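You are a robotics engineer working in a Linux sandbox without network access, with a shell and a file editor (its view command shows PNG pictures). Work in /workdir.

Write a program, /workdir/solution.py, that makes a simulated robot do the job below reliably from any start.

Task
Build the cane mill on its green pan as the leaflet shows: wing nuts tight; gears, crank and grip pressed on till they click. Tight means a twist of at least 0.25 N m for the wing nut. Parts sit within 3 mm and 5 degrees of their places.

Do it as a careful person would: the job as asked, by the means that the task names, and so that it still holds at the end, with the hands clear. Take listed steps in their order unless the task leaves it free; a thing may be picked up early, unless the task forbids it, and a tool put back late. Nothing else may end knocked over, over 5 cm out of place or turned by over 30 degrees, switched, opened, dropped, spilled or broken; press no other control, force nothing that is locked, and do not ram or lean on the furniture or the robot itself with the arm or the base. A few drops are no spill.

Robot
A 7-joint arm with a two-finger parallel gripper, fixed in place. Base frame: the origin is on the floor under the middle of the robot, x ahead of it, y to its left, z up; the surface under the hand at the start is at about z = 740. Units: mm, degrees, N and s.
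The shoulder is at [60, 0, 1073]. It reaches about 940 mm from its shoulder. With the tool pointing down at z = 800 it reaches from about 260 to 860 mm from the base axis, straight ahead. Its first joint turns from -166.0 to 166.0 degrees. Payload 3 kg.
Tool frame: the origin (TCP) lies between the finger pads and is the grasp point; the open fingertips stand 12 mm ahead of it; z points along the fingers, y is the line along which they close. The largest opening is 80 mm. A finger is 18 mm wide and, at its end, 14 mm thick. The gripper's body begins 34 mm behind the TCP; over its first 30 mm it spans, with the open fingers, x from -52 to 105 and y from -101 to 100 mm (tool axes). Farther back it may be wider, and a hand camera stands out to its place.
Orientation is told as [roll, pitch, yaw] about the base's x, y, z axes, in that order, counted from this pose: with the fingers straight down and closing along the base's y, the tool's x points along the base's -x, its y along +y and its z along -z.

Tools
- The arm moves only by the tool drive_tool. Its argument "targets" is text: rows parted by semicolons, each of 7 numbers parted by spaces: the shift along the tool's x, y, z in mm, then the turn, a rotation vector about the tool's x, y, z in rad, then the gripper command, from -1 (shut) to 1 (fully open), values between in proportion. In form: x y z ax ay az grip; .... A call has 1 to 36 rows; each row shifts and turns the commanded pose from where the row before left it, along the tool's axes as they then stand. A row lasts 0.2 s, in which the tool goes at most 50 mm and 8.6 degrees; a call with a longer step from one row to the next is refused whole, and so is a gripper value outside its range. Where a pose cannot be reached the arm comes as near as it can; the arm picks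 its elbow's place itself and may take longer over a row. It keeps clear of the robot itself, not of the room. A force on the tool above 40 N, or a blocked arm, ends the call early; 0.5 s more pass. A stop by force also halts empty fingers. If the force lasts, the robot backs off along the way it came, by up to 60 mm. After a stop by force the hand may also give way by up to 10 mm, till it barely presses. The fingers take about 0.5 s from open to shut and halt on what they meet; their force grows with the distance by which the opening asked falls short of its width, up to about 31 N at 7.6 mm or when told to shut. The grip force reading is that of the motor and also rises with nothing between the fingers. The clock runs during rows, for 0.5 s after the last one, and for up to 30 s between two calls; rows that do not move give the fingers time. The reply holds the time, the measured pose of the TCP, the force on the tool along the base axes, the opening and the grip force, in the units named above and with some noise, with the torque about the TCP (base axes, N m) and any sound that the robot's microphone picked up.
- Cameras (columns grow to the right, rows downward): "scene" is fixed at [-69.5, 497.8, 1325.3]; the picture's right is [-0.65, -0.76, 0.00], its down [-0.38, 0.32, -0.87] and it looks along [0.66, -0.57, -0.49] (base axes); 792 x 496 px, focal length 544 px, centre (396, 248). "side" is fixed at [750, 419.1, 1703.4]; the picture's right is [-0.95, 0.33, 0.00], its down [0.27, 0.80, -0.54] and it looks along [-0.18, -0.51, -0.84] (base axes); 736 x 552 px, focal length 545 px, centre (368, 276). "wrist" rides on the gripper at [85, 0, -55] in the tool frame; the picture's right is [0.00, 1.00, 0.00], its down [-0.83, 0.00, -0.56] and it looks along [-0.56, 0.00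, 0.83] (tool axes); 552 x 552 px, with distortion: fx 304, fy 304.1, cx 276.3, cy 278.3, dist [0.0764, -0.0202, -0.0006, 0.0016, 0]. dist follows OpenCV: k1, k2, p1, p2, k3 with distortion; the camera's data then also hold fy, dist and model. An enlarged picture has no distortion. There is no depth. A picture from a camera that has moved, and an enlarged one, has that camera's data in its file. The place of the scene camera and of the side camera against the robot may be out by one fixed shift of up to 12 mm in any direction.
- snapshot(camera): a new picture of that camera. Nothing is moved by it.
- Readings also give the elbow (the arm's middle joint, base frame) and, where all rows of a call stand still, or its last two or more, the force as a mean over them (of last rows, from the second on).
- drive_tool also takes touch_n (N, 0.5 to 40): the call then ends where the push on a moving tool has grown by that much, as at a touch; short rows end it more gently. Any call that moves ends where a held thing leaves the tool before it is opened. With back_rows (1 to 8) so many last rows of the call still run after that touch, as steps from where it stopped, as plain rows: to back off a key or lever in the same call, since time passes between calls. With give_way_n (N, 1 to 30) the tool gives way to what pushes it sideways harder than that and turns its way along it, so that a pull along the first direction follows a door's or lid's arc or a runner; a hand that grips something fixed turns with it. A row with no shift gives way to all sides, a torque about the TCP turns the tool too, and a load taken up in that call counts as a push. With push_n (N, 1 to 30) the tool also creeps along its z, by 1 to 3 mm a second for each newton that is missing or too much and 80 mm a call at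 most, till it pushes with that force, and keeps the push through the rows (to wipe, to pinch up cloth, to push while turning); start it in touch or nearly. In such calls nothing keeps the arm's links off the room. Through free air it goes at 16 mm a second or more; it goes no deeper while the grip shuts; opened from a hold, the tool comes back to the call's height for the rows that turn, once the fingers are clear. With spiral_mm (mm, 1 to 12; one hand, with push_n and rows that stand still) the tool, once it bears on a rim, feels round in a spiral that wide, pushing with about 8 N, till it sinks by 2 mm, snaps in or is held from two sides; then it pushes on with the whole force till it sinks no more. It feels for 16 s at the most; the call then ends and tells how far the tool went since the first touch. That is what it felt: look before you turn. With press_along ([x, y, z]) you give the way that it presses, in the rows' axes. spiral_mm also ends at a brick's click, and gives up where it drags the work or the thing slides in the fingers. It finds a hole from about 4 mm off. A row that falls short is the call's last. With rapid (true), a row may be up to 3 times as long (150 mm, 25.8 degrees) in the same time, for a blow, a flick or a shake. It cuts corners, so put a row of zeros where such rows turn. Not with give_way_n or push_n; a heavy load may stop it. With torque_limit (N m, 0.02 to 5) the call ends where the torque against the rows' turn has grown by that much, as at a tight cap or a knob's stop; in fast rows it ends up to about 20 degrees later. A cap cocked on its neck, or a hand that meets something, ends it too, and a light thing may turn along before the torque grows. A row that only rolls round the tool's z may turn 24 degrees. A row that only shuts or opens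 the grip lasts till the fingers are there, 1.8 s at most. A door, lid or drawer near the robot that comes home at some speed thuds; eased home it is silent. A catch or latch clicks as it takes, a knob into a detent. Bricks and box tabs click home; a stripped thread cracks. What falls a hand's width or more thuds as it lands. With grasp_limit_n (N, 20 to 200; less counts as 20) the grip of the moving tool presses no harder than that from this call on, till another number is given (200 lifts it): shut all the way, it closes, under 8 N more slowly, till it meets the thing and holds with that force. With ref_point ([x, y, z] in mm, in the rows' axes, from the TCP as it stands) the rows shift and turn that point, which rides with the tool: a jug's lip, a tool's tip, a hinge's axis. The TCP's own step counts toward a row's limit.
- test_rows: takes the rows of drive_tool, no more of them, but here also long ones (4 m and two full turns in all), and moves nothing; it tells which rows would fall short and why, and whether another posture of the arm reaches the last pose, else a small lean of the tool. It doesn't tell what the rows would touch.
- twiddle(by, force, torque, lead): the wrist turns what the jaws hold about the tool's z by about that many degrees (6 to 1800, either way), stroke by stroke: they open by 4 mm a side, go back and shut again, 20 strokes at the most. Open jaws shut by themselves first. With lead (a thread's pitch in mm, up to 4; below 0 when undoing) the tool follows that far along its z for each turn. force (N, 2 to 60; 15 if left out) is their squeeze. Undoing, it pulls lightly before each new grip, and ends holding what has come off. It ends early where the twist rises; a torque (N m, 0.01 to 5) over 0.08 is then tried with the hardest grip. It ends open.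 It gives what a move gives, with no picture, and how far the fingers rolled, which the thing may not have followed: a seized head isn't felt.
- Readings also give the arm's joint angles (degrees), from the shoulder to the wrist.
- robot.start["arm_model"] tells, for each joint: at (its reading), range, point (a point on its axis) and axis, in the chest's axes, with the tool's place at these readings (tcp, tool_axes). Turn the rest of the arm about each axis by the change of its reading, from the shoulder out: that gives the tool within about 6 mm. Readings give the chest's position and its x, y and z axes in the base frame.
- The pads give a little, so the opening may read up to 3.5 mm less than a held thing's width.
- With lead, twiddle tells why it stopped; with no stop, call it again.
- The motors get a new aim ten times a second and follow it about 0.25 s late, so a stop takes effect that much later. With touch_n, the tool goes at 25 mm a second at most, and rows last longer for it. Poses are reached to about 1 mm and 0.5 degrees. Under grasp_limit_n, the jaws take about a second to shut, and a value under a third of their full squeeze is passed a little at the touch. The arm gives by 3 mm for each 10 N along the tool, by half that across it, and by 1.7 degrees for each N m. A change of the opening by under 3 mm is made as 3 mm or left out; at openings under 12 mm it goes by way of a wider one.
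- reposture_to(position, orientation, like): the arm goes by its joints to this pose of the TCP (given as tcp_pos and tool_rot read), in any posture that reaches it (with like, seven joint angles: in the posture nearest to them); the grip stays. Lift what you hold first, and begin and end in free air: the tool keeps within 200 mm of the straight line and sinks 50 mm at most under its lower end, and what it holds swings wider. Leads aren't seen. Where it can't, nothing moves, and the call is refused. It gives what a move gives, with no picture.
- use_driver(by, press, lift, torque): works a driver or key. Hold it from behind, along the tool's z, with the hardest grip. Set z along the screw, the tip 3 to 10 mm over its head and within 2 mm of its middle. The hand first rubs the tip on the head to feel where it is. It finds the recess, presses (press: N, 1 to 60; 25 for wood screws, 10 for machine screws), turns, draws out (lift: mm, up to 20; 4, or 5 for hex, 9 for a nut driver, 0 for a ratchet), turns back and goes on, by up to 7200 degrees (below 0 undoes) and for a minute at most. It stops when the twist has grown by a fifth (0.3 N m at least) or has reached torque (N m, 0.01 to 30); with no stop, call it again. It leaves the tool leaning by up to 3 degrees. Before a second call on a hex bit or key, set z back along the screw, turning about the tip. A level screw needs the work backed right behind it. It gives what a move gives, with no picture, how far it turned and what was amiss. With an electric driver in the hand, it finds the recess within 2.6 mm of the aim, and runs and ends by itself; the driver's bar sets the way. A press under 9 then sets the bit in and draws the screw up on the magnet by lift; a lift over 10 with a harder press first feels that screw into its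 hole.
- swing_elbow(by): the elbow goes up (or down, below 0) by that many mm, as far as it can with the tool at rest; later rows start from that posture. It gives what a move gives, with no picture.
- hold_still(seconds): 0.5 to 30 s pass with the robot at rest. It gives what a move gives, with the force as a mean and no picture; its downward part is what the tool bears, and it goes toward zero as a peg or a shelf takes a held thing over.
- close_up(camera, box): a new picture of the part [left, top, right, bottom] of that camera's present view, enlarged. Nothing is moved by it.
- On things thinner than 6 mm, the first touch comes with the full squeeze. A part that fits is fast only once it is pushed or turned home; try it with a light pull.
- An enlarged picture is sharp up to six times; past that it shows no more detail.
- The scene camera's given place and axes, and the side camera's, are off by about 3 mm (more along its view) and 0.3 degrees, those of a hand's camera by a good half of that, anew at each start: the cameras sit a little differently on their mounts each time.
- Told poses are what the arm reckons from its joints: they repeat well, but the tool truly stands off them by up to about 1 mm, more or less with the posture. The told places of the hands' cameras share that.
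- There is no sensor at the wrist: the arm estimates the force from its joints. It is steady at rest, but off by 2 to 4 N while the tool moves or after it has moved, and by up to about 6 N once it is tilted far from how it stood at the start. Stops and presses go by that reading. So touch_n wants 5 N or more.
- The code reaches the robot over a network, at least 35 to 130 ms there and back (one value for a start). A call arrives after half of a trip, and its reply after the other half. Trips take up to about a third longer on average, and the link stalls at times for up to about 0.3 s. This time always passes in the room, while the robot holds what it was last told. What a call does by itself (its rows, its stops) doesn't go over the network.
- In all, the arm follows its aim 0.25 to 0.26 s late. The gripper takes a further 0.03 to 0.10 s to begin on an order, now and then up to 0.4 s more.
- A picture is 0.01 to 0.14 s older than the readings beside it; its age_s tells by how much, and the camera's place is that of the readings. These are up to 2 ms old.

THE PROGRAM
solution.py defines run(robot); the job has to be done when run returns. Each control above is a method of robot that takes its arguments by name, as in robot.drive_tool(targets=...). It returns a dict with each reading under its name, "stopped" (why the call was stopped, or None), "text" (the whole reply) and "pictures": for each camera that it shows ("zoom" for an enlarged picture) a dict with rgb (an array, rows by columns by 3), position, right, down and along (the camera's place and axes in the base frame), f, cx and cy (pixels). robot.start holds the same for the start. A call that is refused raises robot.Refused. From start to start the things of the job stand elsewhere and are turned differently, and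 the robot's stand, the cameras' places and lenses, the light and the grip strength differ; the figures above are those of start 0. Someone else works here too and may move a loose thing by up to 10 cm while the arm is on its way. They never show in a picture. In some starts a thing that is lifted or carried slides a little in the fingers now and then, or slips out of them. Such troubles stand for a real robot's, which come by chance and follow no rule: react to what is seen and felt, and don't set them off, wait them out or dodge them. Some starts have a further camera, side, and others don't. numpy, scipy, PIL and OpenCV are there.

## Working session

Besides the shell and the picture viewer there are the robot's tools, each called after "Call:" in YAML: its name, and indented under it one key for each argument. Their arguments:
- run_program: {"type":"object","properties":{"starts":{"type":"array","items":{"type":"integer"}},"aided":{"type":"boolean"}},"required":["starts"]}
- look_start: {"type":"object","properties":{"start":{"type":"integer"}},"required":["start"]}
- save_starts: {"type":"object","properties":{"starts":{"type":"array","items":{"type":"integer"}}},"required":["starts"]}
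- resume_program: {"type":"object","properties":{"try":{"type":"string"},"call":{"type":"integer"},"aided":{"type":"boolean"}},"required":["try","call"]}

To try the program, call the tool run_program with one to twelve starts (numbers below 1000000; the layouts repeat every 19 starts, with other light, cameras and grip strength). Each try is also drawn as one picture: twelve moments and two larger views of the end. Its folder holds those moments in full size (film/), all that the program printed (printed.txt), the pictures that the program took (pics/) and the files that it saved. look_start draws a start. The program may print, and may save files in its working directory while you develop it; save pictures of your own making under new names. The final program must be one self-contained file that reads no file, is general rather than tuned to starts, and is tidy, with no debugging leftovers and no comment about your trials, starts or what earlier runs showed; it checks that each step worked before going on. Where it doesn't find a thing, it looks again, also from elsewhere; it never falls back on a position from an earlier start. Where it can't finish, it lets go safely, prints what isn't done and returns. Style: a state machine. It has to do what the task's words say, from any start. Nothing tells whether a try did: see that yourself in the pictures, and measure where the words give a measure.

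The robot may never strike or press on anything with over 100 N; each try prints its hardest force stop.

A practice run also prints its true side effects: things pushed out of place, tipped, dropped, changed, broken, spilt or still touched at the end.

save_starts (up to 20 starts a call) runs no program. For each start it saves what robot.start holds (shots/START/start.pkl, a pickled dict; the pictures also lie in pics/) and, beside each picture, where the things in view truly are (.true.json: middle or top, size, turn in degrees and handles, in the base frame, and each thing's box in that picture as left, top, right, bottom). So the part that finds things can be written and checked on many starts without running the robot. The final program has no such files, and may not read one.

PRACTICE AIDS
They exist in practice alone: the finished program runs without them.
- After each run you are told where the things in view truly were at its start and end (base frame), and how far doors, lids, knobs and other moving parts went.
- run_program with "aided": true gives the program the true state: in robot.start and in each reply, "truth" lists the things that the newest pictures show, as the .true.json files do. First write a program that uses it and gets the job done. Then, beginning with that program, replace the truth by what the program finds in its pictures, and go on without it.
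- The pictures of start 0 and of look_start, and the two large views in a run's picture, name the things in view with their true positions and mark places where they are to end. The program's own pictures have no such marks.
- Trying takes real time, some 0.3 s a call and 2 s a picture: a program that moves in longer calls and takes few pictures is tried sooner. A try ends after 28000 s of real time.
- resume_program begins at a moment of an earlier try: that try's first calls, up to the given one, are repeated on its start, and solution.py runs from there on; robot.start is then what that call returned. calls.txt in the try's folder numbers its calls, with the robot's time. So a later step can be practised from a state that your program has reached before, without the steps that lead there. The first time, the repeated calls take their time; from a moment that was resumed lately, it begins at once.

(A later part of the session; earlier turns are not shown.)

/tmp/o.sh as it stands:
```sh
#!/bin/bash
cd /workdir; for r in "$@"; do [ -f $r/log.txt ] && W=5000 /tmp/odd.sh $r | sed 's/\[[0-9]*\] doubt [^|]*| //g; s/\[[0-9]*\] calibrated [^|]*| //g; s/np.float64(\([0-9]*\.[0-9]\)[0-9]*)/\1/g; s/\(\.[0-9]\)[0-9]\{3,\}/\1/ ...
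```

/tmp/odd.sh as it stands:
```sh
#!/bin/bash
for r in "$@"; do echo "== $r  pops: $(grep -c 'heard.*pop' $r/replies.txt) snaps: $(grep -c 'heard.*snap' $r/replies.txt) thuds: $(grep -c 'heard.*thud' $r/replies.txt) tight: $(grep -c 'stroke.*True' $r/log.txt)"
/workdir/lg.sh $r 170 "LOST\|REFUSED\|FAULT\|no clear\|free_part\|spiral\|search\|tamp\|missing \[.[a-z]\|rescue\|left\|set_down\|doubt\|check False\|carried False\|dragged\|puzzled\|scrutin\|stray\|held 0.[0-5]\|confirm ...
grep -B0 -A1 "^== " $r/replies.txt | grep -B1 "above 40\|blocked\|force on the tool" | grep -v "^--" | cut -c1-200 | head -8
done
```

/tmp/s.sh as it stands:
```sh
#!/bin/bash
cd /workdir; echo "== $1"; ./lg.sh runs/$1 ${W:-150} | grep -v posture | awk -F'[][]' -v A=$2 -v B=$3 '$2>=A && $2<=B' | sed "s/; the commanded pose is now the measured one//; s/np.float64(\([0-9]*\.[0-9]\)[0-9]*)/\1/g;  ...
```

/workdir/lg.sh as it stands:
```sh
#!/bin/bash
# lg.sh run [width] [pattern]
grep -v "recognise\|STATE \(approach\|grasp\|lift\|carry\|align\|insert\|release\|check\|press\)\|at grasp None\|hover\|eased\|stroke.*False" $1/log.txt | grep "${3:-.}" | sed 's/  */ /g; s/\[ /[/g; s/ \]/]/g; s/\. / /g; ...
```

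```bash
cd /workdir; ls runs | tail -15; W=150 /tmp/s.sh 053_start180 100 290 | head -220
```

```text
051_start166
052_start166
052_start168
053_start170
053_start173
053_start180
053_start183
053_start184
053_start185
053_start188
053_start189
053_start192
053_start199
053_start201
053_start204
== 053_start180
[100] held 0.84 [-0.5 0 0.3] [0 0 0.2]
[105] held 0.81 [-0.4 0 0] [0.1 -0.1 0.2]
[105] inserted stopped in row 6: 0.38 0.59 0.2 [0.6 -1.5 -2.8] [0.2 0.1 0] []
[108] confirm drive roller 0.81 0 [-0.6 -0.4 0.9] 2.7
[108] check True 0.5 0.9 0.16 False
[108] begin_step drive roller
[108] locate_seat side roller
[108] choose side roller
[113] confirm side roller 0.92 0 [0.7 -0.6 0.6] 0.36
[114] move 0.01 True grasp at [0 0 129] w 12 tilt [0.1] at [727.4 80.8 811.8]
[117] confirm side roller 0.85 0 [0.2 0.2 0.4] 0.5
[121] width 11.8 12 28.2 [1.8 -1.6 0.5]
[123] held 0.86 [-0.3 -0.3 -0.6] [-0.1 0.2 0]
[124] carried False True tilt [0.6] 0.0 stopped in row 4: the held thing left the tool
[124] recover side roller
[124] LOST stopped in row 4: the held thing left the tool 0.0 [614.6 67.7 883.7]
[126] search side roller
[129] confirm side roller 0.23 0 [-1.2 0 -0.1] 0.84
[131] confirm side roller 0.2 0 [0.2 -1.2 -0.4] 1.2
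[135] doubt 1 [806.9 6.5 756.1]
[138] missing []
[138] begin_step side roller
[138] review side roller
[140] confirm strainer 0.89 0 [-0.2 -0.5 -0.2] 0.07
[140] holes 0.43 1.0
[142] confirm drive roller 0.86 0 [0.7 -0.2 0.4] 0.04
[142] begin_step side roller
[142] locate_seat side roller
[142] choose side roller
[144] confirm side roller 0.85 0 [-0.1 0.6 0.3] 0.05
[147] confirm side roller 0.88 0 [1.6 -1.3 -0.1] 0.07
[148] move 9.09 False grasp at [-2.9 0 51.2] w 54 tilt [15] at [757.3 461.1 768.4]
[153] confirm side roller 0.88 0 [-0.4 0.7 0.5] 0.04
[157] width 53.6 54 28.1 [2.6 -0.1 -1.3]
[159] held 0.88 [-0.2 -0.1 0.5] [0 -0.1 -0.2]
[163] held 0.91 [-0.2 0.1 -0.2] [0 -0.1 -0.1]
[163] swung 0.45
[164] carried True False tilt [15.2] 53.6 None
[164] set_down side roller
[165] held 0.88 [0.1 0 0] [0 0 -0.1]
[167] set down stopped in row 5: 0.6 [2.1 -1.7 -1]
[167] leave side roller
[169] watch side roller
[171] confirm side roller 0.9 0 [-0.2 -0.2 0] 0.06
[171] watched True 0 90.0 [90.01, 90.06]
[171] choose side roller
[173] confirm side roller 0.91 0 [0.1 -0.1 0.1] 0.03
[174] move 3.81 True grasp at [-2.1 0 128.1] w 12 tilt [45] at [375.9 517.7 768.2]
[179] confirm side roller 0.89 0 [-0.8 0.9 0] 0.1
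[183] width 11.8 12 28.1 [1.7 -1.9 -0.6]
[185] held 0.91 [-1.4 0.8 -13.7] [0.1 -13.9 0.4]
[189] held 0.85 [-2.1 -0.8 0.1] [-0.1 -2.4 -0.2]
[189] swung 5.32
[190] carried True True tilt [31.2] 11.8 None
[191] held 0.85 [0 0.1 0] [0 0 0.2]
[196] held 0.83 [0.1 -0.1 0.1] [0.1 0 0.1]
[196] inserted stopped in row 6: 0.22 0.26 0.1 [3.6 -1.5 -2.8] [0.2 0.2 -0.1] []
[199] confirm side roller 0.89 0 [0.2 0.2 0.1] 0.19
[199] check True 0.48 0.11 0.15 False
[199] begin_step side roller
[199] locate_seat side roller
[199] choose side roller
[202] confirm side roller 0.86 0 [-0.7 0.3 0.1] 0.03
[203] improvise side roller
[203] choose steel gear
[206] confirm steel gear 0.82 0 [0.8 -0.4 0.3] 0.48
[207] move 3.56 False grasp at [0.4 -0.1 25.5] w 26 tilt [7.5] at [696.6 -97.5 754.1]
[210] confirm steel gear 0.78 0 [0.2 -0.3 0.2] 0.38
[214] width 23.9 26 28.3 [2.3 -2.5 -0.6]
[216] held 0.89 [0.1 -0.1 0] [0 -0.2 -0.9]
[223] carried True False tilt [7.5] 23.9 None
[223] set_down steel gear
[224] held 0.86 [0 0.1 -0.1] [0 0.1 -0.2]
[226] set down stopped in row 5: 0.3 [1.5 -1.3 0.3]
[226] leave steel gear
[228] watch steel gear
[231] confirm steel gear 0.86 0 [-0.1 0 0.3] 0.15
[231] watched True 0 0.0 [0.04, 0.01]
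[231] begin_step steel gear
[231] locate_seat side roller
[231] choose side roller
[235] confirm side roller 0.86 0 [0.1 0.2 0.1] 0.05
[236] improvise side roller
[236] begin_step side roller
[236] locate_seat side roller
[236] choose side roller
[238] confirm side roller 0.86 0 [0.1 0 0] 0.02
[239] improvise side roller
[239] begin_step side roller
[239] locate_seat side roller
[239] choose side roller
[241] confirm side roller 0.86 0 [0 0.1 0] 0.01
[242] improvise side roller
[242] begin_step side roller
[242] locate_seat side roller
[242] choose side roller
[244] confirm side roller 0.86 0 [0 -0.1 0.1] 0.01
[245] improvise side roller
[245] begin_step side roller
[245] locate_seat side roller
[245] choose side roller
[247] confirm side roller 0.86 0 [0 0.1 -0.1] 0.02
[248] improvise side roller
[248] begin_step side roller
[248] locate_seat side roller
[248] choose side roller
[250] confirm side roller 0.86 0 [0 -0.1 0] 0.01
[251] improvise side roller
[251] begin_step side roller
[251] locate_seat side roller
[251] choose side roller
[253] confirm side roller 0.86 0 [0 0 0] 0.02
[254] improvise side roller
[254] begin_step side roller
[254] locate_seat side roller
[254] choose side roller
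[256] confirm side roller 0.86 0 [0 0 0] 0.01
[257] improvise side roller
[257] begin_step side roller
[257] locate_seat side roller
[257] choose side roller
[259] confirm side roller 0.86 0 [-0.1 0 0] 0.01
[260] improvise side roller
[260] begin_step side roller
[260] locate_seat side roller
[260] choose side roller
[262] confirm side roller 0.86 0 [0.1 0 0] 0.01
[263] improvise side roller
[263] begin_step side roller
[263] locate_seat side roller
[263] choose side roller
[265] confirm side roller 0.86 0 [0 0 0.1] 0.01
[266] improvise side roller
[266] begin_step side roller
[266] locate_seat side roller
[266] choose side roller
[268] confirm side roller 0.86 0 [0 0 -0.1] 0.02
[269] improvise side roller
[269] begin_step side roller
[269] locate_seat side roller
[269] choose side roller
[271] confirm side roller 0.86 0 [0 0.1 0] 0.02
[272] improvise side roller
[272] begin_step side roller
[272] locate_seat side roller
[272] choose side roller
[274] confirm side roller 0.86 0 [0 -0.1 0] 0.01
[275] improvise side roller
[275] begin_step side roller
[275] locate_seat side roller
[275] choose side roller
[277] confirm side roller 0.86 0 [0 0.1 0] 0.01
[278] improvise side roller
[278] begin_step side roller
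[278] locate_seat side roller
[278] choose side roller
[280] confirm side roller 0.86 0 [0 0 0] 0.02
[281] improvise side roller
[281] begin_step side roller
[281] locate_seat side roller
[281] choose side roller
[283] confirm side roller 0.86 0 [0 -0.1 0] 0.07
[284] improvise side roller
[284] begin_step side roller
[284] locate_seat side roller
[284] choose side roller
[284] give_up side roller
[284] finish side roller
```

```bash
cd /workdir; W=500 /tmp/o.sh runs/053_start* | head -80; grep -c swung runs/053_start*/log.txt; ls runs/053_start180
```

```text
== runs/053_start170  pops: 0 snaps: 5 thuds: 1 tight: 2
[492] LOST slip 0.0 [420.2 -212.3 790.7] | [494] search brass gear | [582] LOST slip 0.0 [488 -359.2 957.9] | [584] search steel gear | [644] set_down crank | 
== runs/053_start173  pops: 0 snaps: 5 thuds: 0 tight: 2
[127] set_down side roller | [500] c brass gear 0.11 | [503] c brass gear 0.08 | [505] c brass gear 0.07 | [506] left brass gear [447.8 -222.3 754.5] | [507] search brass gear | [518] scrutinising brass gear 0.8 | [518] scrutinised brass gear 0.8 (0.8, 0.4) | [638] set_down crank | [695] set_down grip | 
== runs/053_start180  pops: 0 snaps: 0 thuds: 0 tight: 0
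[124] LOST slip 0.0 [614.6 67.7 883.7] | [126] search side roller | [129] c side roller 0.23 | [131] c side roller 0.2 | [164] set_down side roller | [223] set_down steel gear | [284] give_up side roller | 
== runs/053_start183  pops: 0 snaps: 5 thuds: 2 tight: 2
[71] stray 3 [548.8 215.3 762.8] | [77] puzzled sleeve 0.54 [549.4 208.9 799.4] 23.85 3 [548.5 213.5 804.7] | [106] LOST slip 0.0 [685.7 12.8 904.4] | [108] search strainer | [124] LOST slip 0.0 [737.3 21.8 792] | [126] search strainer | [203] set_down side roller | [228] carried False True tilt [44.8] 11.6 None | [351] free_part bridge | [704] LOST slip 0.0 [689.7 -317.6 843.4] | [706] search crank | [720] LOST slip 0.0 [687.3 -295.6 790.5] | [722] search crank | [774] set_down grip | 
== runs/053_start184  pops: 0 snaps: 5 thuds: 0 tight: 2
[115] set_down side roller | [640] set_down grip | 
== runs/053_start185  pops: 0 snaps: 5 thuds: 0 tight: 2
[54] rescue grasp at [-10.7 -2.2 29.1] span 61.88 tilt [47.4] drag None False | [73] set_down grip | [155] carried False True tilt [18.1] 11.2 None | [156] carried False True tilt [18.1] 11.2 None | [167] set_down side roller | [259] c sleeve 0.4 | [454] free_part wing nut | [461] free_part wing nut | [462] spiral | [672] set_down crank | 
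== runs/053_start188  pops: 0 snaps: 5 thuds: 0 tight: 2
[156] set_down side roller | [621] set_down crank | [679] set_down grip | 
== runs/053_start189  pops: 0 snaps: 5 thuds: 0 tight: 2
[594] set_down crank | 
== runs/053_start192  pops: 0 snaps: 5 thuds: 0 tight: 2
[141] set_down side roller | [621] set_down crank | [678] set_down grip | 
== runs/053_start199  pops: 0 snaps: 5 thuds: 0 tight: 2
[150] set_down side roller | [260] LOST slip 6.1 [644.2 -383.2 777.9] | [262] search bridge | [644] set_down crank | [700] set_down grip | 
== runs/053_start201  pops: 0 snaps: 5 thuds: 0 tight: 2
[83] set_down steel gear | [94] rescue grasp at [129.1 1 25.2] span 60.66 tilt [26.5] drag [-59.9 3.2 0] True | [103] dragged None [-0.4 -1.4 2.2] | [107] c bridge 0.08 | [109] c bridge 0.05 | [115] rescue grasp at [129.6 0.3 19.1] span 48.03 tilt [10.5] drag [-46 38.6 0] False | [124] dragged None [0.8 -2.5 4.7] | [131] rescue grasp at [69.6 3.3 5.9] span 25.64 tilt [4.1] drag None False | [145] set_down crank | [693] set_down crank | 
== runs/053_start204  pops: 0 snaps: 5 thuds: 1 tight: 2
[54] rescue grasp at [-10.6 -2.2 29.1] span 61.88 tilt [47.4] drag None False | [71] set_down grip | [161] set_down side roller | [185] held 0.58 [18.3 -15.8 3.5] [0 -31.2 0.3] | [185] carried False True tilt [32.1] 11.5 None | [299] at grasp stopped in row 3 | [303] c bridge 0.18 | [305] c bridge 0.17 | [306] left bridge [703.6 -519.4 750.6] | [307] search bridge | [318] scrutinising bridge 0.75 | [318] scrutinised bridge 0.75 (0.8, 0.3) | [357] LOST slip 0.0 [471.6 25.2 947.6] | [359] search w
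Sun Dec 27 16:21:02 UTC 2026
runs/053_start170/log.txt:3
runs/053_start173/log.txt:4
runs/053_start180/log.txt:2
runs/053_start183/log.txt:4
runs/053_start184/log.txt:5
runs/053_start185/log.txt:6
runs/053_start188/log.txt:6
runs/053_start189/log.txt:3
runs/053_start192/log.txt:4
runs/053_start199/log.txt:6
runs/053_start201/log.txt:3
runs/053_start204/log.txt:9
calls.txt
film
film.png
log.txt
pics
printed.txt
replies.txt
solution.py
states
truth.pkl
```

View /workdir/runs/053_start180/film.png

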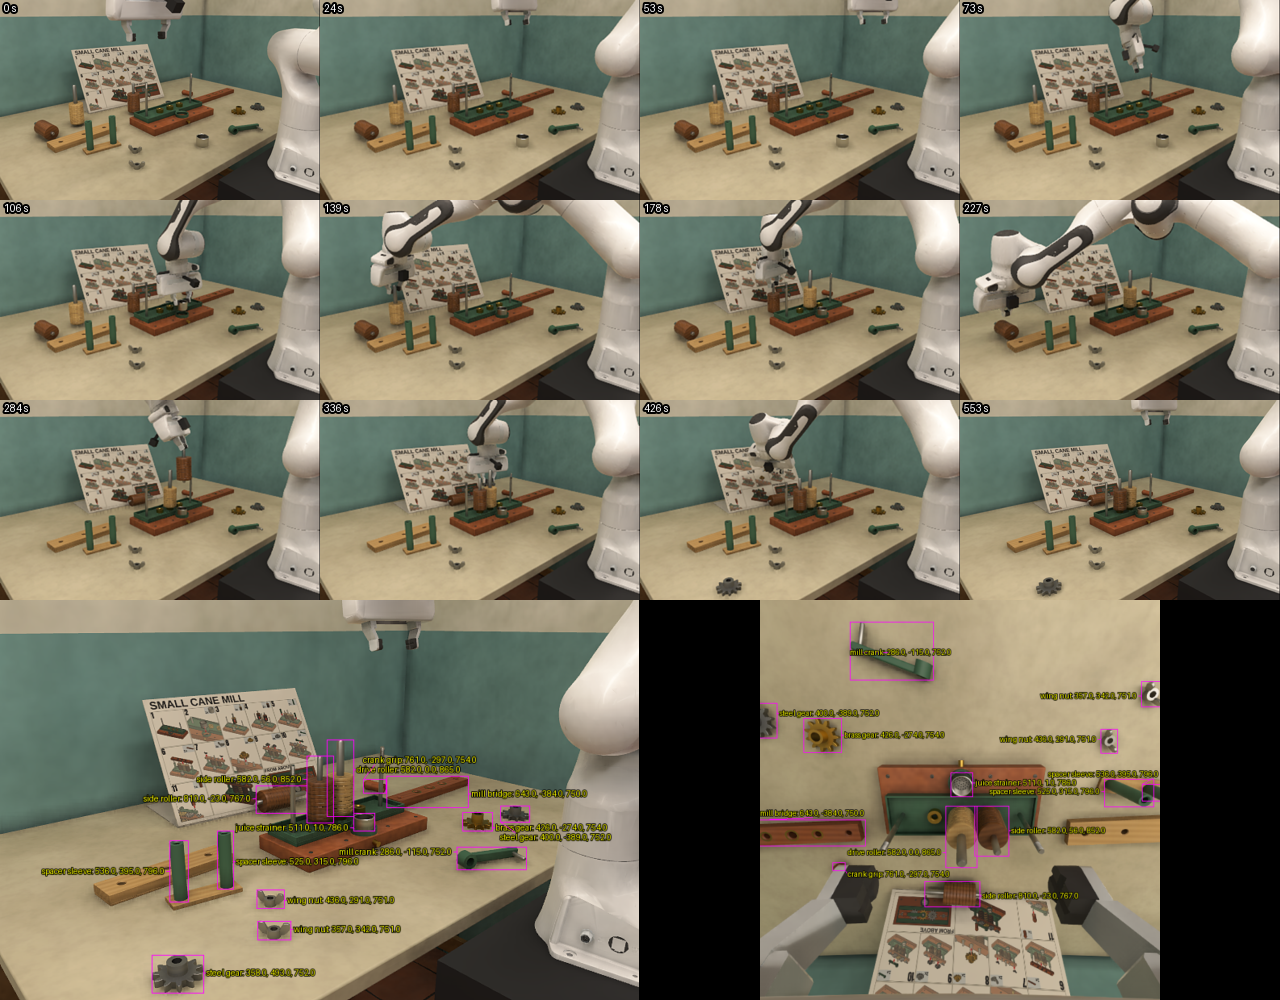

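```bash
cd /workdir; cat src/60_planning.py; ls runs/053_start180/states | tr '\n' ' '
```

```text
# ---------------------------------------------------------------- planning

STAND_OFF = 70.0
BACK_OFF = 45.0
LIFT = 35.0
HOVER = 22.0
TRAVEL_ROOM = 22.0
REGRASP = 3.0
FAR = 880.0
FIRM_BITE = 10.0

SKEWS = sorted(itertools.product((0, 15, -15, 30, -30, 42, -42), (0, 7, -7, 14, -14)),
               key=lambda skew: np.abs(skew) @ (1, 1.5))

# grasp is the tool's pose and slew the turn that the closing fingers give the thing, both in the thing's frame;
# span is the gap that the fingers need, width what is left of it, and drag a shift over the table instead of a lift,
# for which the fingers may stay loose around the thing.
Move = collections.namedtuple("Move", "cost grasp posture span width slew drag loose",
                              defaults=[np.eye(4), None, False])
Sweep = collections.namedtuple("Sweep", "index tools posture outcome")
TAKING = [lambda tools: raised(tools, LIFT), lambda tools: tools @ shift(0, 0, -STAND_OFF)]


def tilts(tools):
    return np.degrees(np.arccos(np.clip(-tools[:, 2, 2], -1, 1)))


class Planner:
    """Chooses grasps, places and ways that the arm can reach and that keep the hand off everything."""

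    def __init__(self, arm, scene):
        self.arm, self.scene, self.kinematics = arm, scene, arm.kinematics

    def room(self, tools, postures, widths, play, skip):
        """Clearance of the arm and the hand's body, and of the fingers, at each tool pose."""
        low, high = tools[:, :3, 3].min(0), tools[:, :3, 3].max(0)
        points = self.scene.cloud(skip)
        points = points[np.all((points > low - 210) & (points < high + 210), 1)]
        body, fingers = hand_clearance(tools, widths, play, points)
        body_height, finger_height = hand_height(tools, widths + play)
        joints, axes, _ = self.kinematics.forward(postures)
        balls = np.stack([joints[:, 5] - back * axes[:, 4] + aside * axes[:, 5] for back, aside, _ in FOREARM]
                         + [tools[:, :3, 3] - back * tools[:, :3, 2] for back in (170, 235)], 1)
        links = balls[..., 2] - self.scene.floor
        coarse = self.scene.cloud(skip, False)
        if len(coarse):
            links = np.minimum(links, cKDTree(coarse).query(balls, distance_upper_bound=100)[0])
        links -= np.r_[FOREARM[:, 2], 60, 60]
        body = np.minimum.reduce([body, body_height - self.scene.floor, links.min(1)])
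        return body, np.minimum(fingers, finger_height - self.scene.floor)

    def opening(self, tool, posture, width, skip):
        """How wide the fingers may open around a thing of this width."""
        fingers = self.room(tool[None], posture[None], np.array([width + 8]), 16, skip)[1][0]
        return min(OPEN, width + (20 if fingers > 1 else 9))

    def rate(self, tools, widths, skip, ways):
        """Cost and posture of gripping at each tool pose; ways are the straight moves made from there."""
        cost, postures = np.full(len(tools), np.inf), np.zeros((len(tools), 7))
        body, fingers = hand_height(tools, widths + 8)
        i = np.flatnonzero((body > self.scene.floor + 3) & (fingers > self.scene.floor + 0.7))
        if len(i):
            postures[i], cost[i] = self.kinematics.solve(tools[i])
        for way in ways:
            i = np.flatnonzero(np.isfinite(cost))
            if len(i):
                cost[i] = np.maximum(cost[i], self.kinematics.follow(way(tools[i]), postures[i])[1])
        i = np.flatnonzero(np.isfinite(cost))
        if len(i):
            body, fingers = self.room(tools[i], postures[i], widths[i], 8, skip)
            cost[i] = np.where((body > 3) & (fingers > 0.7), 0.5 * cost[i] + np.maximum(0, 15 - body) / 8
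                               + np.maximum(0, 6 - fingers) / 10, np.inf)
        return cost, postures

    def rate_places(self, thing, tools, widths, lift, memory):
        """Cost and posture of letting go at each tool pose; the rows go with the widths."""
        shape = tools.shape[:2]
        tools, widths = tools.reshape(-1, 4, 4), np.repeat(widths, shape[1])
        keys = [(np.round(t[:3] * (20, 20, 20, 1)).astype(int).tobytes(), w) for t, w in zip(tools, widths)]
        new = list({key: i for i, key in enumerate(keys) if key not in memory}.values())
        if new:
            ways = [lambda t: shift(0, 0, lift) @ t, lambda t: t @ shift(0, 0, -BACK_OFF)]
            memory.update(zip((keys[i] for i in new), zip(*self.rate(tools[new], widths[new], thing, ways))))
        cost, postures = zip(*(memory[key] for key in keys))
        return np.reshape(cost, shape), np.reshape(postures, (*shape, 7))

    @staticmethod
    def twist(kind, T, tools):
        """The torque (N mm) of the thing's weight that would turn it between the pads; infinite if it would roll."""
        torque = kind.weight * np.cross(carry(T, kind.centre) - tools[:, :3, 3] - PAD_MIDDLE * tools[:, :3, 2], Z)
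        return np.where(np.abs(torque @ T[:3, 2]) < 78, np.abs(np.sum(torque * tools[:, :3, 1], 1)), np.inf)

    def effort(self, kind, T, grasps, fussiness):
        """Reluctance to hold the thing at T with each grasp: for the hand's lean and the weight's leverage."""
        tools = T @ grasps
        cost = fussiness * (tilts(tools) / 45) ** 2 + self.twist(kind, T, tools) / 80 + 3 * np.abs(tools[:, 2, 1])
        return np.where(tilts(tools) < 100, cost, np.inf)

    @staticmethod
    def shunned(grasps, avoid):
        """Reluctance to use grasps that resemble those which have failed."""
        return sum(3 * np.exp(-np.linalg.norm((grasps - failed)[:, :3] * (2, 2, 2, 0.1), axis=(1, 2)))
                   for failed in avoid)

    def best_move(self, thing, extra, settle, avoid, limit=np.inf):
        """The cheapest grasp by which the thing can be taken and put somewhere.

        extra is the least further cost of each of its grasps; settle(grasps, widths) gives the cost of reach and room.
        """
        grasps, widths, reluctance = thing.kind.grasps
        least = reluctance + self.effort(thing.kind, thing.pose, grasps, 0.8) + extra + self.shunned(grasps, avoid)
        body, fingers = hand_height(thing.pose @ grasps, widths + 8)
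        least[(body < self.scene.floor + 3) | (fingers < self.scene.floor + 0.7)] = np.inf
        order, best = np.argsort(least), None
        for first in range(0, len(order), 130):
            batch = order[first:first + 130]
            batch = batch[least[batch] + 0.3 < limit]
            if not len(batch):
                break
            take, postures = self.rate(thing.pose @ grasps[batch], widths[batch], thing, TAKING)
            for some in np.array_split(np.argsort(least[batch] + take), 6):
                some = some[least[batch[some]] + take[some] + 0.3 < limit]
                if len(some):
                    i = batch[some]
                    total = least[i] - extra[i] + take[some] + settle(grasps[i], widths[i])
                    k = total.argmin()
                    if total[k] < limit:
                        limit = total[k]
                        best = Move(limit, grasps[i[k]], postures[some[k]], widths[i[k]], widths[i[k]])
        return best

    def fitting_effort(self, step, grasps):
        """Cost of fitting the step's part with each grasp, for each way up, before reach and room are counted."""
        off_axis = np.linalg.norm(grasps[:, :2, 3] + PAD_MIDDLE * grasps[:, :2, 2], axis=1) / 25 if step.shoulder else 0
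        efforts = [self.effort(step.kind, self.scene.mill @ step.seat @ flip, grasps, step.fussiness)
                   for flip in step.kind.flips]
        return np.where(np.abs(grasps[:, 2, 1]) < 0.3, np.array(efforts) + off_axis, np.inf)

    def settle_in_mill(self, thing, step, grasps, widths, memory):
        """For each grasp the cost, the place and the posture of the best way to fit the thing."""
        kind, rows = step.kind, np.arange(len(grasps))
        efforts = self.fitting_effort(step, grasps)
        places = self.scene.mill @ step.seat @ step.spins @ np.array(kind.flips)[efforts.argmin(0), None]
        cost, postures = self.rate_places(thing, raised(places, step.drop) @ grasps[:, None], widths,
                                          step.entry - step.drop + HOVER, memory)
        best = cost.argmin(1)
        return cost[rows, best] + efforts.min(0), places[rows, best], postures[rows, best]

    def table_effort(self, kind, T, grasps, widths):
        """Cost of holding the thing at T, just over a bare table, with each grasp."""
        body, fingers = hand_height(T @ grasps, widths + 8)
        return np.where((body > 1) & (fingers > 0.7), self.effort(kind, T, grasps, 0.8), np.inf)

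    def stages(self, thing, step):
        """The poses in which the step's part can be let go on the table, each with the cost still to come
        and the tool pose of the next take."""
        kind = step.kind
        grasps, widths, reluctance = kind.grasps
        ways = [(i, raised(T, drop), lean / 40 + drop / 8) for i, rest in enumerate(step.rests)
                for outcome, T, lean in kind.landings if outcome is rest
                for drop in ((0, 15, 30) if i == 0 and lean >= 45 and kind.shape.radius < 40 else (0,))]
        rests, landings, risks = (np.array(column) for column in zip(*ways))
        for failed in step.letdowns:
            risks += 2 * (rests == rests[failed]) + 2 * (np.arange(len(ways)) == failed)
        take = np.array([self.table_effort(kind, rest, grasps, widths) for rest in step.rests]) + reluctance
        put = np.array([self.table_effort(kind, raised(T, 2), grasps, widths) for T in landings])
        easy = self.fitting_effort(step, grasps).min(0) + reluctance < 8
        onward = np.full(len(grasps), np.inf)
        onward[easy] = self.settle_in_mill(thing, step, grasps[easy], widths[easy], {})[0]
        for _ in range(4):
            to_come = (take + onward).min(1)[rests] + REGRASP + risks
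            onward = np.minimum(onward, (put + to_come[:, None]).min(0))
        takes = np.array(step.rests) @ grasps[(take + onward).argmin(1)]
        return landings, np.minimum(to_come, 50), takes[rests]

    def spot_cost(self, thing, spots):
        """How cramped, hard to reach or close to the table's edge each spot would be for the thing."""
        size = min(thing.shape.radius, 85)
        edge = np.array([self.scene.on_table(p) for p in spots])
        room = cKDTree(self.scene.cloud(thing, False)[:, :2]).query(spots[:, :2])[0] - size
        way = sum(np.linalg.norm((spots - end)[:, :2], axis=1) for end in (thing.middle, self.scene.mill[:3, 3]))
        return (np.maximum(0, 110 - room) / 20 + np.abs(np.linalg.norm(spots[:, :2], axis=1) - 520) / 100 + way / 350
                + np.maximum(0, 160 - edge) / 50 + 100 * (edge < 40 + size)), room

    def free_spots(self, thing, count=4):
        """Easily reached spots on the table with room around them."""
        spots = np.array([(r * math.cos(a), r * math.sin(a), self.scene.floor) for r in range(400, 760, 30)
                          for a in np.radians(np.arange(-110, 111, 4))])
        cost, room = self.spot_cost(thing, spots)
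        cost[room < 10] += 60
        chosen = []
        for _ in range(count):
            chosen.append(spots[cost.argmin()])
            cost[np.linalg.norm(spots - chosen[-1], axis=1) < 110] += 200
        return chosen

    def lies_free(self, thing, places):
        """Whether the thing would lie well inside the table's edge and clear of all else, at each place."""
        edge = np.array([min(map(self.scene.on_table, carry(T, thing.shape.box))) for T in places])
        return (edge > 25) & (self.thing_room(thing, places) > 8)

    def staging_effort(self, thing, step, grasps, widths):
        """Cost of going by each of the step's stages with each grasp, before reach and room are counted."""
        step.stages = step.stages or self.stages(thing, step)
        return np.array([self.table_effort(thing.kind, raised(T, 2), grasps, widths) + to_come + step.detours
                         for T, to_come, _ in zip(*step.stages)])

    def settle_on_table(self, thing, step, spots, grasps, widths, memory):
        """For each grasp the cost, the place and the posture of the best way to lay the thing down."""
        efforts, rows = self.staging_effort(thing, step, grasps, widths), np.arange(len(grasps))
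        landings, _, takes = (column[efforts.argmin(0), None] for column in step.stages)
        turns = np.array([pose(at=spot) @ turn(Z, yaw) for spot in spots for yaw in range(0, 360, 45)])
        places = turns @ landings
        cost, postures = self.rate_places(thing, raised(places, 3) @ grasps[:, None], widths, LIFT, memory)
        cost += np.minimum(self.rate_places(thing, raised(turns @ takes, 3), 0 * widths + 30, LIFT, memory)[0], 3)
        cost += np.repeat(np.arange(len(spots)), 8) * 0.3
        for row, stage in enumerate(efforts.argmin(0)):
            if stage not in memory:
                memory[stage] = self.lies_free(thing, places[row])
            cost[row, ~memory[stage]] = np.inf
        best = cost.argmin(1)
        return cost[rows, best] + efforts.min(0), places[rows, best], postures[rows, best]

    def detour(self, thing, step, avoid, limit=np.inf):
        """The best move that lays the thing on a free spot, on its way into the mill."""
        grasps, widths, _ = thing.kind.grasps
        spots, memory = self.free_spots(thing), {}
        return self.best_move(thing, self.staging_effort(thing, step, grasps, widths).min(0),
                              lambda *holds: self.settle_on_table(thing, step, spots, *holds, memory)[0], avoid, limit)

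    def transfer(self, thing, step, avoid):
        """The best next move for the thing, and whether it ends in the mill rather than on the table."""
        memory = {}
        move = self.best_move(thing, self.fitting_effort(step, thing.kind.grasps[0]).min(0),
                              lambda *holds: self.settle_in_mill(thing, step, *holds, memory)[0], avoid)
        if move and move.cost < REGRASP + 2:
            return move, True
        detour = self.detour(thing, step, avoid, move.cost if move else np.inf)
        return (detour, False) if detour else (move, True)

    def destination(self, step, in_mill):
        """The place and posture for the thing as it sits in the hand: in the mill, or else on the table."""
        thing = self.scene.held
        holds = inverse(self.scene.in_hand)[None], np.array([self.arm.opening])
        if in_mill:
            cost, places, postures = self.settle_in_mill(thing, step, *holds, {})
        else:
            cost, places, postures = self.settle_on_table(thing, step, self.free_spots(thing), *holds, {})
            step.stage = self.staging_effort(thing, step, *holds).argmin() if np.isfinite(cost[0]) else None
        return (places[0], postures[0]) if np.isfinite(cost[0]) else None

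    # ---- getting a thing out of a tight or distant spot

    def within_reach(self, thing, T):
        """Whether the thing could be taken squarely if it lay at T."""
< truncated lines 258-338 >
...pose @ move.slew
            across = heading((thing.pose @ inverse(move.slew) @ move.grasp)[:, 1])
            swings = np.linalg.norm(carry(move.slew, corners) - corners, axis=1).max() > 40
            found = swings and self.dragging(thing, move._replace(slew=np.eye(4), loose=True),
                                             [across + a + b for a in (0, 180) for b in range(-40, 41, 20)])
            found = found or self.dragging(thing, move, range(0, 360, 20))
            if found:
                return found
            if self.no_tighter(thing, slewed[None])[0] and self.twist(thing.kind, slewed, tool[None])[0] < 70:
                return move
        return None

    def strokes(self, thing, rake, flat):
        """Ways of pushing the thing toward the robot over bare table with the rake's side, the best first.

        Each has the frames that the rake passes, in which it lies along x at flat, and the thing's pose after it.
        """
        scene, kept, found = self.scene, self.scene.things, []
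        scene.things = [other for other in kept if other not in (thing, rake)]
        tip, flank, _ = carry(flat, rake.shape.corners).max(0)
        for side, slant, curl in itertools.product((1, -1), range(20, 81, 10), (0, 4, 8)):
            start = shift(*thing.middle[:2], scene.floor + 3) @ turn(Z, heading(thing.middle) + side * slant)
            way = np.array([start @ np.linalg.matrix_power(shift(0, 20 * side, 0) @ turn(Z, curl * side), k)
                            for k in range(11)])
            depths = side * carry(inverse(start), thing.corners)[:, 1]
            frames = way @ shift(40 - tip, side * (depths.min() - flank - 10), 0)
            pushed, far = way @ inverse(start) @ thing.pose, np.linalg.norm(way[:, :2, 3], axis=1)
            free = (self.thing_room(rake, frames @ flat) > 8) & self.lies_free(thing, pushed) & (far > FAR - 100)
            count = np.minimum.accumulate(free).sum()
            if count and far[count - 1] < far[0] - 20:
                found.append((far[count - 1] + np.ptp(depths) / 2 - slant / 4, frames[:count], pushed[count - 1]))
        scene.things = kept
        return [stroke[1:] for stroke in sorted(found, key=lambda stroke: stroke[0])]

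    def sweep(self, thing, rake, lying, grasps, widths):
        """The best stroke that the arm can make with one of the grasps on the rake, which lay at lying."""
        frame = shift(*carry(lying, rake.shape.middle)[:2], self.scene.floor) @ turn(Z, heading(lying[:, 0]))
        holds = inverse(frame) @ lying @ grasps
        holds = np.where(holds[:, :1, 2:3] > 0, holds, turn(Z, 180) @ holds)
        for frames, outcome in self.strokes(thing, rake, inverse(frame) @ lying):
            cost, postures = self.rate(frames[0] @ holds, widths, rake, [lambda tools: raised(tools, STAND_OFF)])
            for i in np.argsort(cost)[:min(4, np.isfinite(cost).sum())]:
                tools = frames @ holds[i]
                passed, strain = self.kinematics.follow(tools, np.tile(postures[i], (len(tools), 1)), 2.4)
                body, fingers = self.room(tools, passed, np.full(len(tools), widths[i]), 0, rake)
                if np.all(np.isfinite(strain) & (body > 3) & (fingers > 0.7)):
                    return Sweep(i, list(tools), postures[i], outcome)
        return None

    def raking_move(self, thing, rake, avoid):
        """A move that takes the rake with a leaning hand, so that it can be swept behind the distant thing."""
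        grasps, widths, _ = rake.kind.grasps
        tools = rake.pose @ grasps
        apt = ((np.abs(tilts(tools) - 40) < 20) & (np.abs(tools[:, 2, 1]) < 0.1) & (self.shunned(grasps, avoid) < 1)
               & (grasps[:, 0, 2] * grasps[:, 0, 3] < -10))
        grasps, widths = grasps[apt], widths[apt]
        cost, postures = self.rate(tools[apt], widths, rake, TAKING)
        i = np.flatnonzero(np.isfinite(cost))
        sweep = len(i) and self.sweep(thing, rake, rake.pose, grasps[i], widths[i])
        if not sweep:
            return None
        k = i[sweep.index]
        return Move(cost[k], grasps[k], postures[k], widths[k], widths[k])

    # ---- ways through free air

    def thing_room(self, thing, poses):
        """Clearance of the thing from the others, at each pose."""
        shape, points, room = thing.shape, self.scene.cloud(thing), []
        for T in poses:
            near = points[np.linalg.norm(points - carry(T, shape.middle), axis=1) < shape.radius + 30]
            room.append(shape.distance(carry(inverse(T), near)).min(initial=30))
        return np.array(room)

    def passing_room(self, tools, postures):
        """Clearance of the arm, the hand and what it holds, at each tool pose."""
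        scene = self.scene
        rooms = list(self.room(tools, postures, np.full(len(tools), self.arm.opening), 0, None))
        if scene.held:
            poses = tools @ scene.in_hand
            heights = (poses[:, 2, :3] @ scene.held.shape.corners.T).min(1) + poses[:, 2, 3] - scene.floor
            rooms += [self.thing_room(scene.held, poses), heights]
        return np.min(rooms, 0)

    def tightest(self, stops):
        """By how much a way keeps the wanted room (less near its ends), and the leg and posture where it is least."""
        postures = [self.arm.posture] + [posture for _, posture in stops]
        legs = [self.kinematics.track(leg, 1.6) for leg in zip(postures, postures[1:])]
        track = np.vstack(legs)
        tools = self.kinematics.forward(track)[2]
        room, wanted = self.passing_room(tools, track), np.full(len(tools), TRAVEL_ROOM)
        for end in (0, -1):
            away = np.linalg.norm(tools[:, :3, 3] - tools[end, :3, 3], axis=1)
            wanted = np.minimum(wanted, room[end] - 0.25 * abs(room[end]) - 1 + 0.12 * away)
        worst = (room - wanted).argmin()
        leg = np.searchsorted(np.cumsum([len(leg) for leg in legs]), worst, "right")
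        return (room - wanted)[worst], leg, (tools[worst], track[worst])

    def bent(self, stops, bends):
        """The way with its tightest passage moved up and toward the robot, by the best of the bends."""
        _, leg, (tool, posture) = self.tightest(stops)
        ways = [stops[:leg] + self.lifted(tool, posture, tool[2, 3] + up, inward) + stops[leg:] for up, inward in bends]
        return max(ways, key=lambda way: self.tightest(way)[0])

    def lifted(self, tool, posture, level, inward):
        """The pose raised to the level and drawn toward the robot, farther if it is out of reach."""
        toward = unit(tool[:3, 3] * (-1, -1, 0))
        poses = np.array([pose(at=toward * (inward + more) + Z * max(0, level - tool[2, 3])) @ tool
                          for more in (0, 30, 60, 120, 200)])
        postures, strain = self.kinematics.follow(poses, np.tile(posture, (len(poses), 1)), 2.4)
        usable = np.flatnonzero(np.isfinite(strain))
        return [(poses[usable[0]], postures[usable[0]])] if len(usable) else []

    def low_ways(self, goal, posture):
        """Ways that keep a carried thing close over the table, and raise it only beside the goal."""
        here = self.arm.tool, self.arm.posture
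        offsets = np.array([carry(turn(Z, a), (r, 0, 0)) for r in (110, 160, 210, 270) for a in range(0, 360, 20)])
        feet = goal[:3, 3] + offsets
        cost = (np.linalg.norm((feet - here[0][:3, 3])[:, :2], axis=1) + 2.5 * np.linalg.norm(offsets, axis=1)
                + 3 * np.maximum(0, np.abs(np.linalg.norm(feet[:, :2], axis=1) - 480) - 90))
        tops = np.array([pose(at=offset) @ goal for offset in offsets[np.argsort(cost)[:36]]])
        top_postures, strain = self.kinematics.follow(tops, np.tile(posture, (len(tops), 1)))
        for level in here[0][2, 3] + np.array([0, 30, 70]):
            start = self.lifted(*here, level, 0) if level > here[0][2, 3] else []
            if level > goal[2, 3] - 60:
                over = self.lifted(goal, posture, level, 0) if level > goal[2, 3] + 10 else []
                yield start + over + [(goal, posture)]
            else:
                lows = raised(tops, level - goal[2, 3])
                low_postures, low_strain = self.kinematics.follow(lows, top_postures)
                clear = np.isfinite(strain + low_strain) & (self.passing_room(lows, low_postures) > TRAVEL_ROOM)
                for i in np.flatnonzero(clear)[:8:3]:
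                    yield start + [(lows[i], low_postures[i]), (tops[i], top_postures[i]), (goal, posture)]

    def high_ways(self, goal, posture):
        """Ways that rise, cross over and come down, the lowest first."""
        here = self.arm.tool, self.arm.posture
        low, high = sorted((here[0][2, 3], goal[2, 3]))
        top = max(high, self.scene.floor + 200)
        for level, inward in [(low, 0), (low + 50, 0), (high, 0), (high + 50, 0), (top + 50, 0), (top + 110, 0),
                              (top + 110, 120), (top + 190, 0), (top + 260, 120)]:
            yield [stop for end in (here, (goal, posture)) if level > end[0][2, 3] + 10 or inward
                   for stop in self.lifted(*end, level, inward)] + [(goal, posture)]

    def route(self, goal, posture):
        """The stops of the lowest way to the goal that keeps clear, or of the clearest one."""
        choices = [(self.low_ways, ((0, 70), (0, 140), (40, 0), (30, 210)))] * bool(self.scene.held)
        for ways, bends in choices + [(self.high_ways, ((60, 0), (130, 0), (60, 120), (0, -80)))]:
            tried = []
            for stops in ways(goal, posture):
                tried.append((self.tightest(stops)[0], stops))
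                if tried[-1][0] >= 0:
                    return stops
            for _, stops in sorted(tried, key=lambda way: -way[0])[:3]:
                for _ in range(3):
                    stops = self.bent(stops, bends)
                    tried.append((self.tightest(stops)[0], stops))
                    if tried[-1][0] >= 0:
                        return stops
        log("  no clear route", max(t[0] for t in tried))
        return max(tried, key=lambda way: way[0])[1]

    def travel(self, goal, near, all_clear=lambda: True):
        """Moves through free air to the goal, in a posture near the given one; tells whether it got there.

        The last leg is only made if all_clear says so.
        """
        postures, strain = self.kinematics.follow(goal, near[None])
        if np.isinf(strain[0]):
            postures, strain = self.kinematics.solve(goal)
        if np.isinf(strain[0]):
            return False
        *stops, last = self.route(goal, postures[0])
        return all(self.arm.repose(*stop) for stop in stops) and all_clear() and self.arm.repose(*last)

    def viewpoint(self, targets, distance, toward=-Z, unlike=(), skip=None):
        """A tool pose and posture from which the camera sees the targets, looking nearly toward a direction."""
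        turns = np.array([tool_pose((0, 0, 0), yaw, pitch, roll) for yaw in range(0, 360, 30)
                          for pitch in (-20, -5, 10, 22, 34) for roll in (-22, 0, 22)])
        looks = (turns @ self.arm.mount)[:, :3, 2]
        tools = np.tile(turns, (3, 1, 1))
        further = np.repeat([0, 70, 150], len(turns))
        looks = np.tile(looks, (3, 1))
        eyes = targets.mean(0) - looks * (distance + further)[:, None]
        tools[:, :3, 3] = eyes - (tools @ self.arm.mount)[:, :3, 3]
        cost = np.degrees(np.arccos(np.clip(looks @ unit(toward), -1, 1))) / 20 + further / 70
        for look in unlike:
            cost += 4 * np.maximum(0, 1 - np.degrees(np.arccos(np.clip(looks @ look, -1, 1))) / 40)
        postures, strain = self.kinematics.solve(tools)
        cost += strain + np.abs(postures - self.arm.posture).max(1) / 2
        order = [i for i in np.argsort(cost)[:60] if np.isfinite(cost[i])]
        if not order:
            return None
        room = np.minimum(*self.room(tools[order], postures[order], np.full(len(order), OPEN), 0, None))
        order = np.array(order)[room > TRAVEL_ROOM][:20]
        for i in order:
            hidden = np.zeros(len(targets), bool)
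            for thing in self.scene.things:
                if thing is not skip:
                    back = inverse(thing.pose)
                    hidden |= thing.shape.hides(carry(back, targets), carry(back, eyes[i]))
            cost[i] += 6 * hidden.mean()
        best = min(order, key=lambda i: cost[i], default=None)
        return None if best is None else (tools[best], postures[best])
0000_find_mill.pkl 0004_survey.pkl 0051_begin_step.pkl 0051_choose.pkl 0051_locate_seat.pkl 0055_approach.pkl 0058_grasp.pkl 0062_lift.pkl 0064_carry.pkl 0067_align.pkl 0069_carry.pkl 0070_align.pkl 0074_insert.pkl 0076_release.pkl 0078_check.pkl 0080_begin_step.pkl 0080_choose.pkl 0080_locate_seat.pkl 0083_approach.pkl 0088_grasp.pkl 0092_lift.pkl 0094_carry.pkl 0099_align.pkl 0103_insert.pkl 0105_release.pkl 0107_check.pkl 0108_begin_step.pkl 0108_choose.pkl 0108_locate_seat.pkl 0114_approach.pkl 0117_grasp.pkl 0121_lift.pkl 0123_carry.pkl 0124_recover.pkl 0126_search.pkl 0138_begin_step.pkl 0138_review.pkl 0142_begin_step.pkl 0142_choose.pkl 0142_locate_seat.pkl 0148_approach.pkl 0153_grasp.pkl 0157_lift.pkl 0159_carry.pkl 0164_set_down.pkl 0167_leave.pkl 0169_watch.pkl 0171_choose.pkl 0174_approach.pkl 0179_grasp.pkl 0183_lift.pkl 0185_carry.pkl 0190_align.pkl 0194_insert.pkl 0196_release.pkl 0198_check.pkl 0199_begin_step.pkl 0199_choose.pkl 0199_locate_seat.pkl 0203_choose.pkl 0203_improvise.pkl 0207_approach.pkl 0210_grasp.pkl 0214_lift.pkl 0216_carry.pkl 0223_set_down.pkl 0226_leave.pkl 0228_watch.pkl 0231_begin_step.pkl 0231_choose.pkl 0231_locate_seat.pkl 0236_begin_step.pkl 0236_choose.pkl 0236_improvise.pkl 0236_locate_seat.pkl 0239_begin_step.pkl 0239_choose.pkl 0239_improvise.pkl 0239_locate_seat.pkl 0242_begin_step.pkl 0242_choose.pkl 0242_improvise.pkl 0242_locate_seat.pkl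 0245_begin_step.pkl 0245_choose.pkl 0245_improvise.pkl 0245_locate_seat.pkl 0248_begin_step.pkl 0248_choose.pkl 0248_improvise.pkl 0248_locate_seat.pkl 0251_begin_step.pkl 0251_choose.pkl 0251_improvise.pkl 0251_locate_seat.pkl 0254_begin_step.pkl 0254_choose.pkl 0254_improvise.pkl 0254_locate_seat.pkl 0257_begin_step.pkl 0257_choose.pkl 0257_improvise.pkl 0257_locate_seat.pkl 0260_begin_step.pkl 0260_choose.pkl 0260_improvise.pkl 0260_locate_seat.pkl 0263_begin_step.pkl 0263_choose.pkl 0263_improvise.pkl 0263_locate_seat.pkl 0266_begin_step.pkl 0266_choose.pkl 0266_improvise.pkl 0266_locate_seat.pkl 0269_begin_step.pkl 0269_choose.pkl 0269_improvise.pkl 0269_locate_seat.pkl 0272_begin_step.pkl 0272_choose.pkl 0272_improvise.pkl 0272_locate_seat.pkl 0275_begin_step.pkl 0275_choose.pkl 0275_improvise.pkl 0275_locate_seat.pkl 0278_begin_step.pkl 0278_choose.pkl 0278_improvise.pkl 0278_locate_seat.pkl 0281_begin_step.pkl 0281_choose.pkl 0281_improvise.pkl 0281_locate_seat.pkl 0284_begin_step.pkl 0284_choose.pkl 0284_finish.pkl 0284_give_up.pkl 0284_improvise.pkl 0284_locate_seat.pkl 
```

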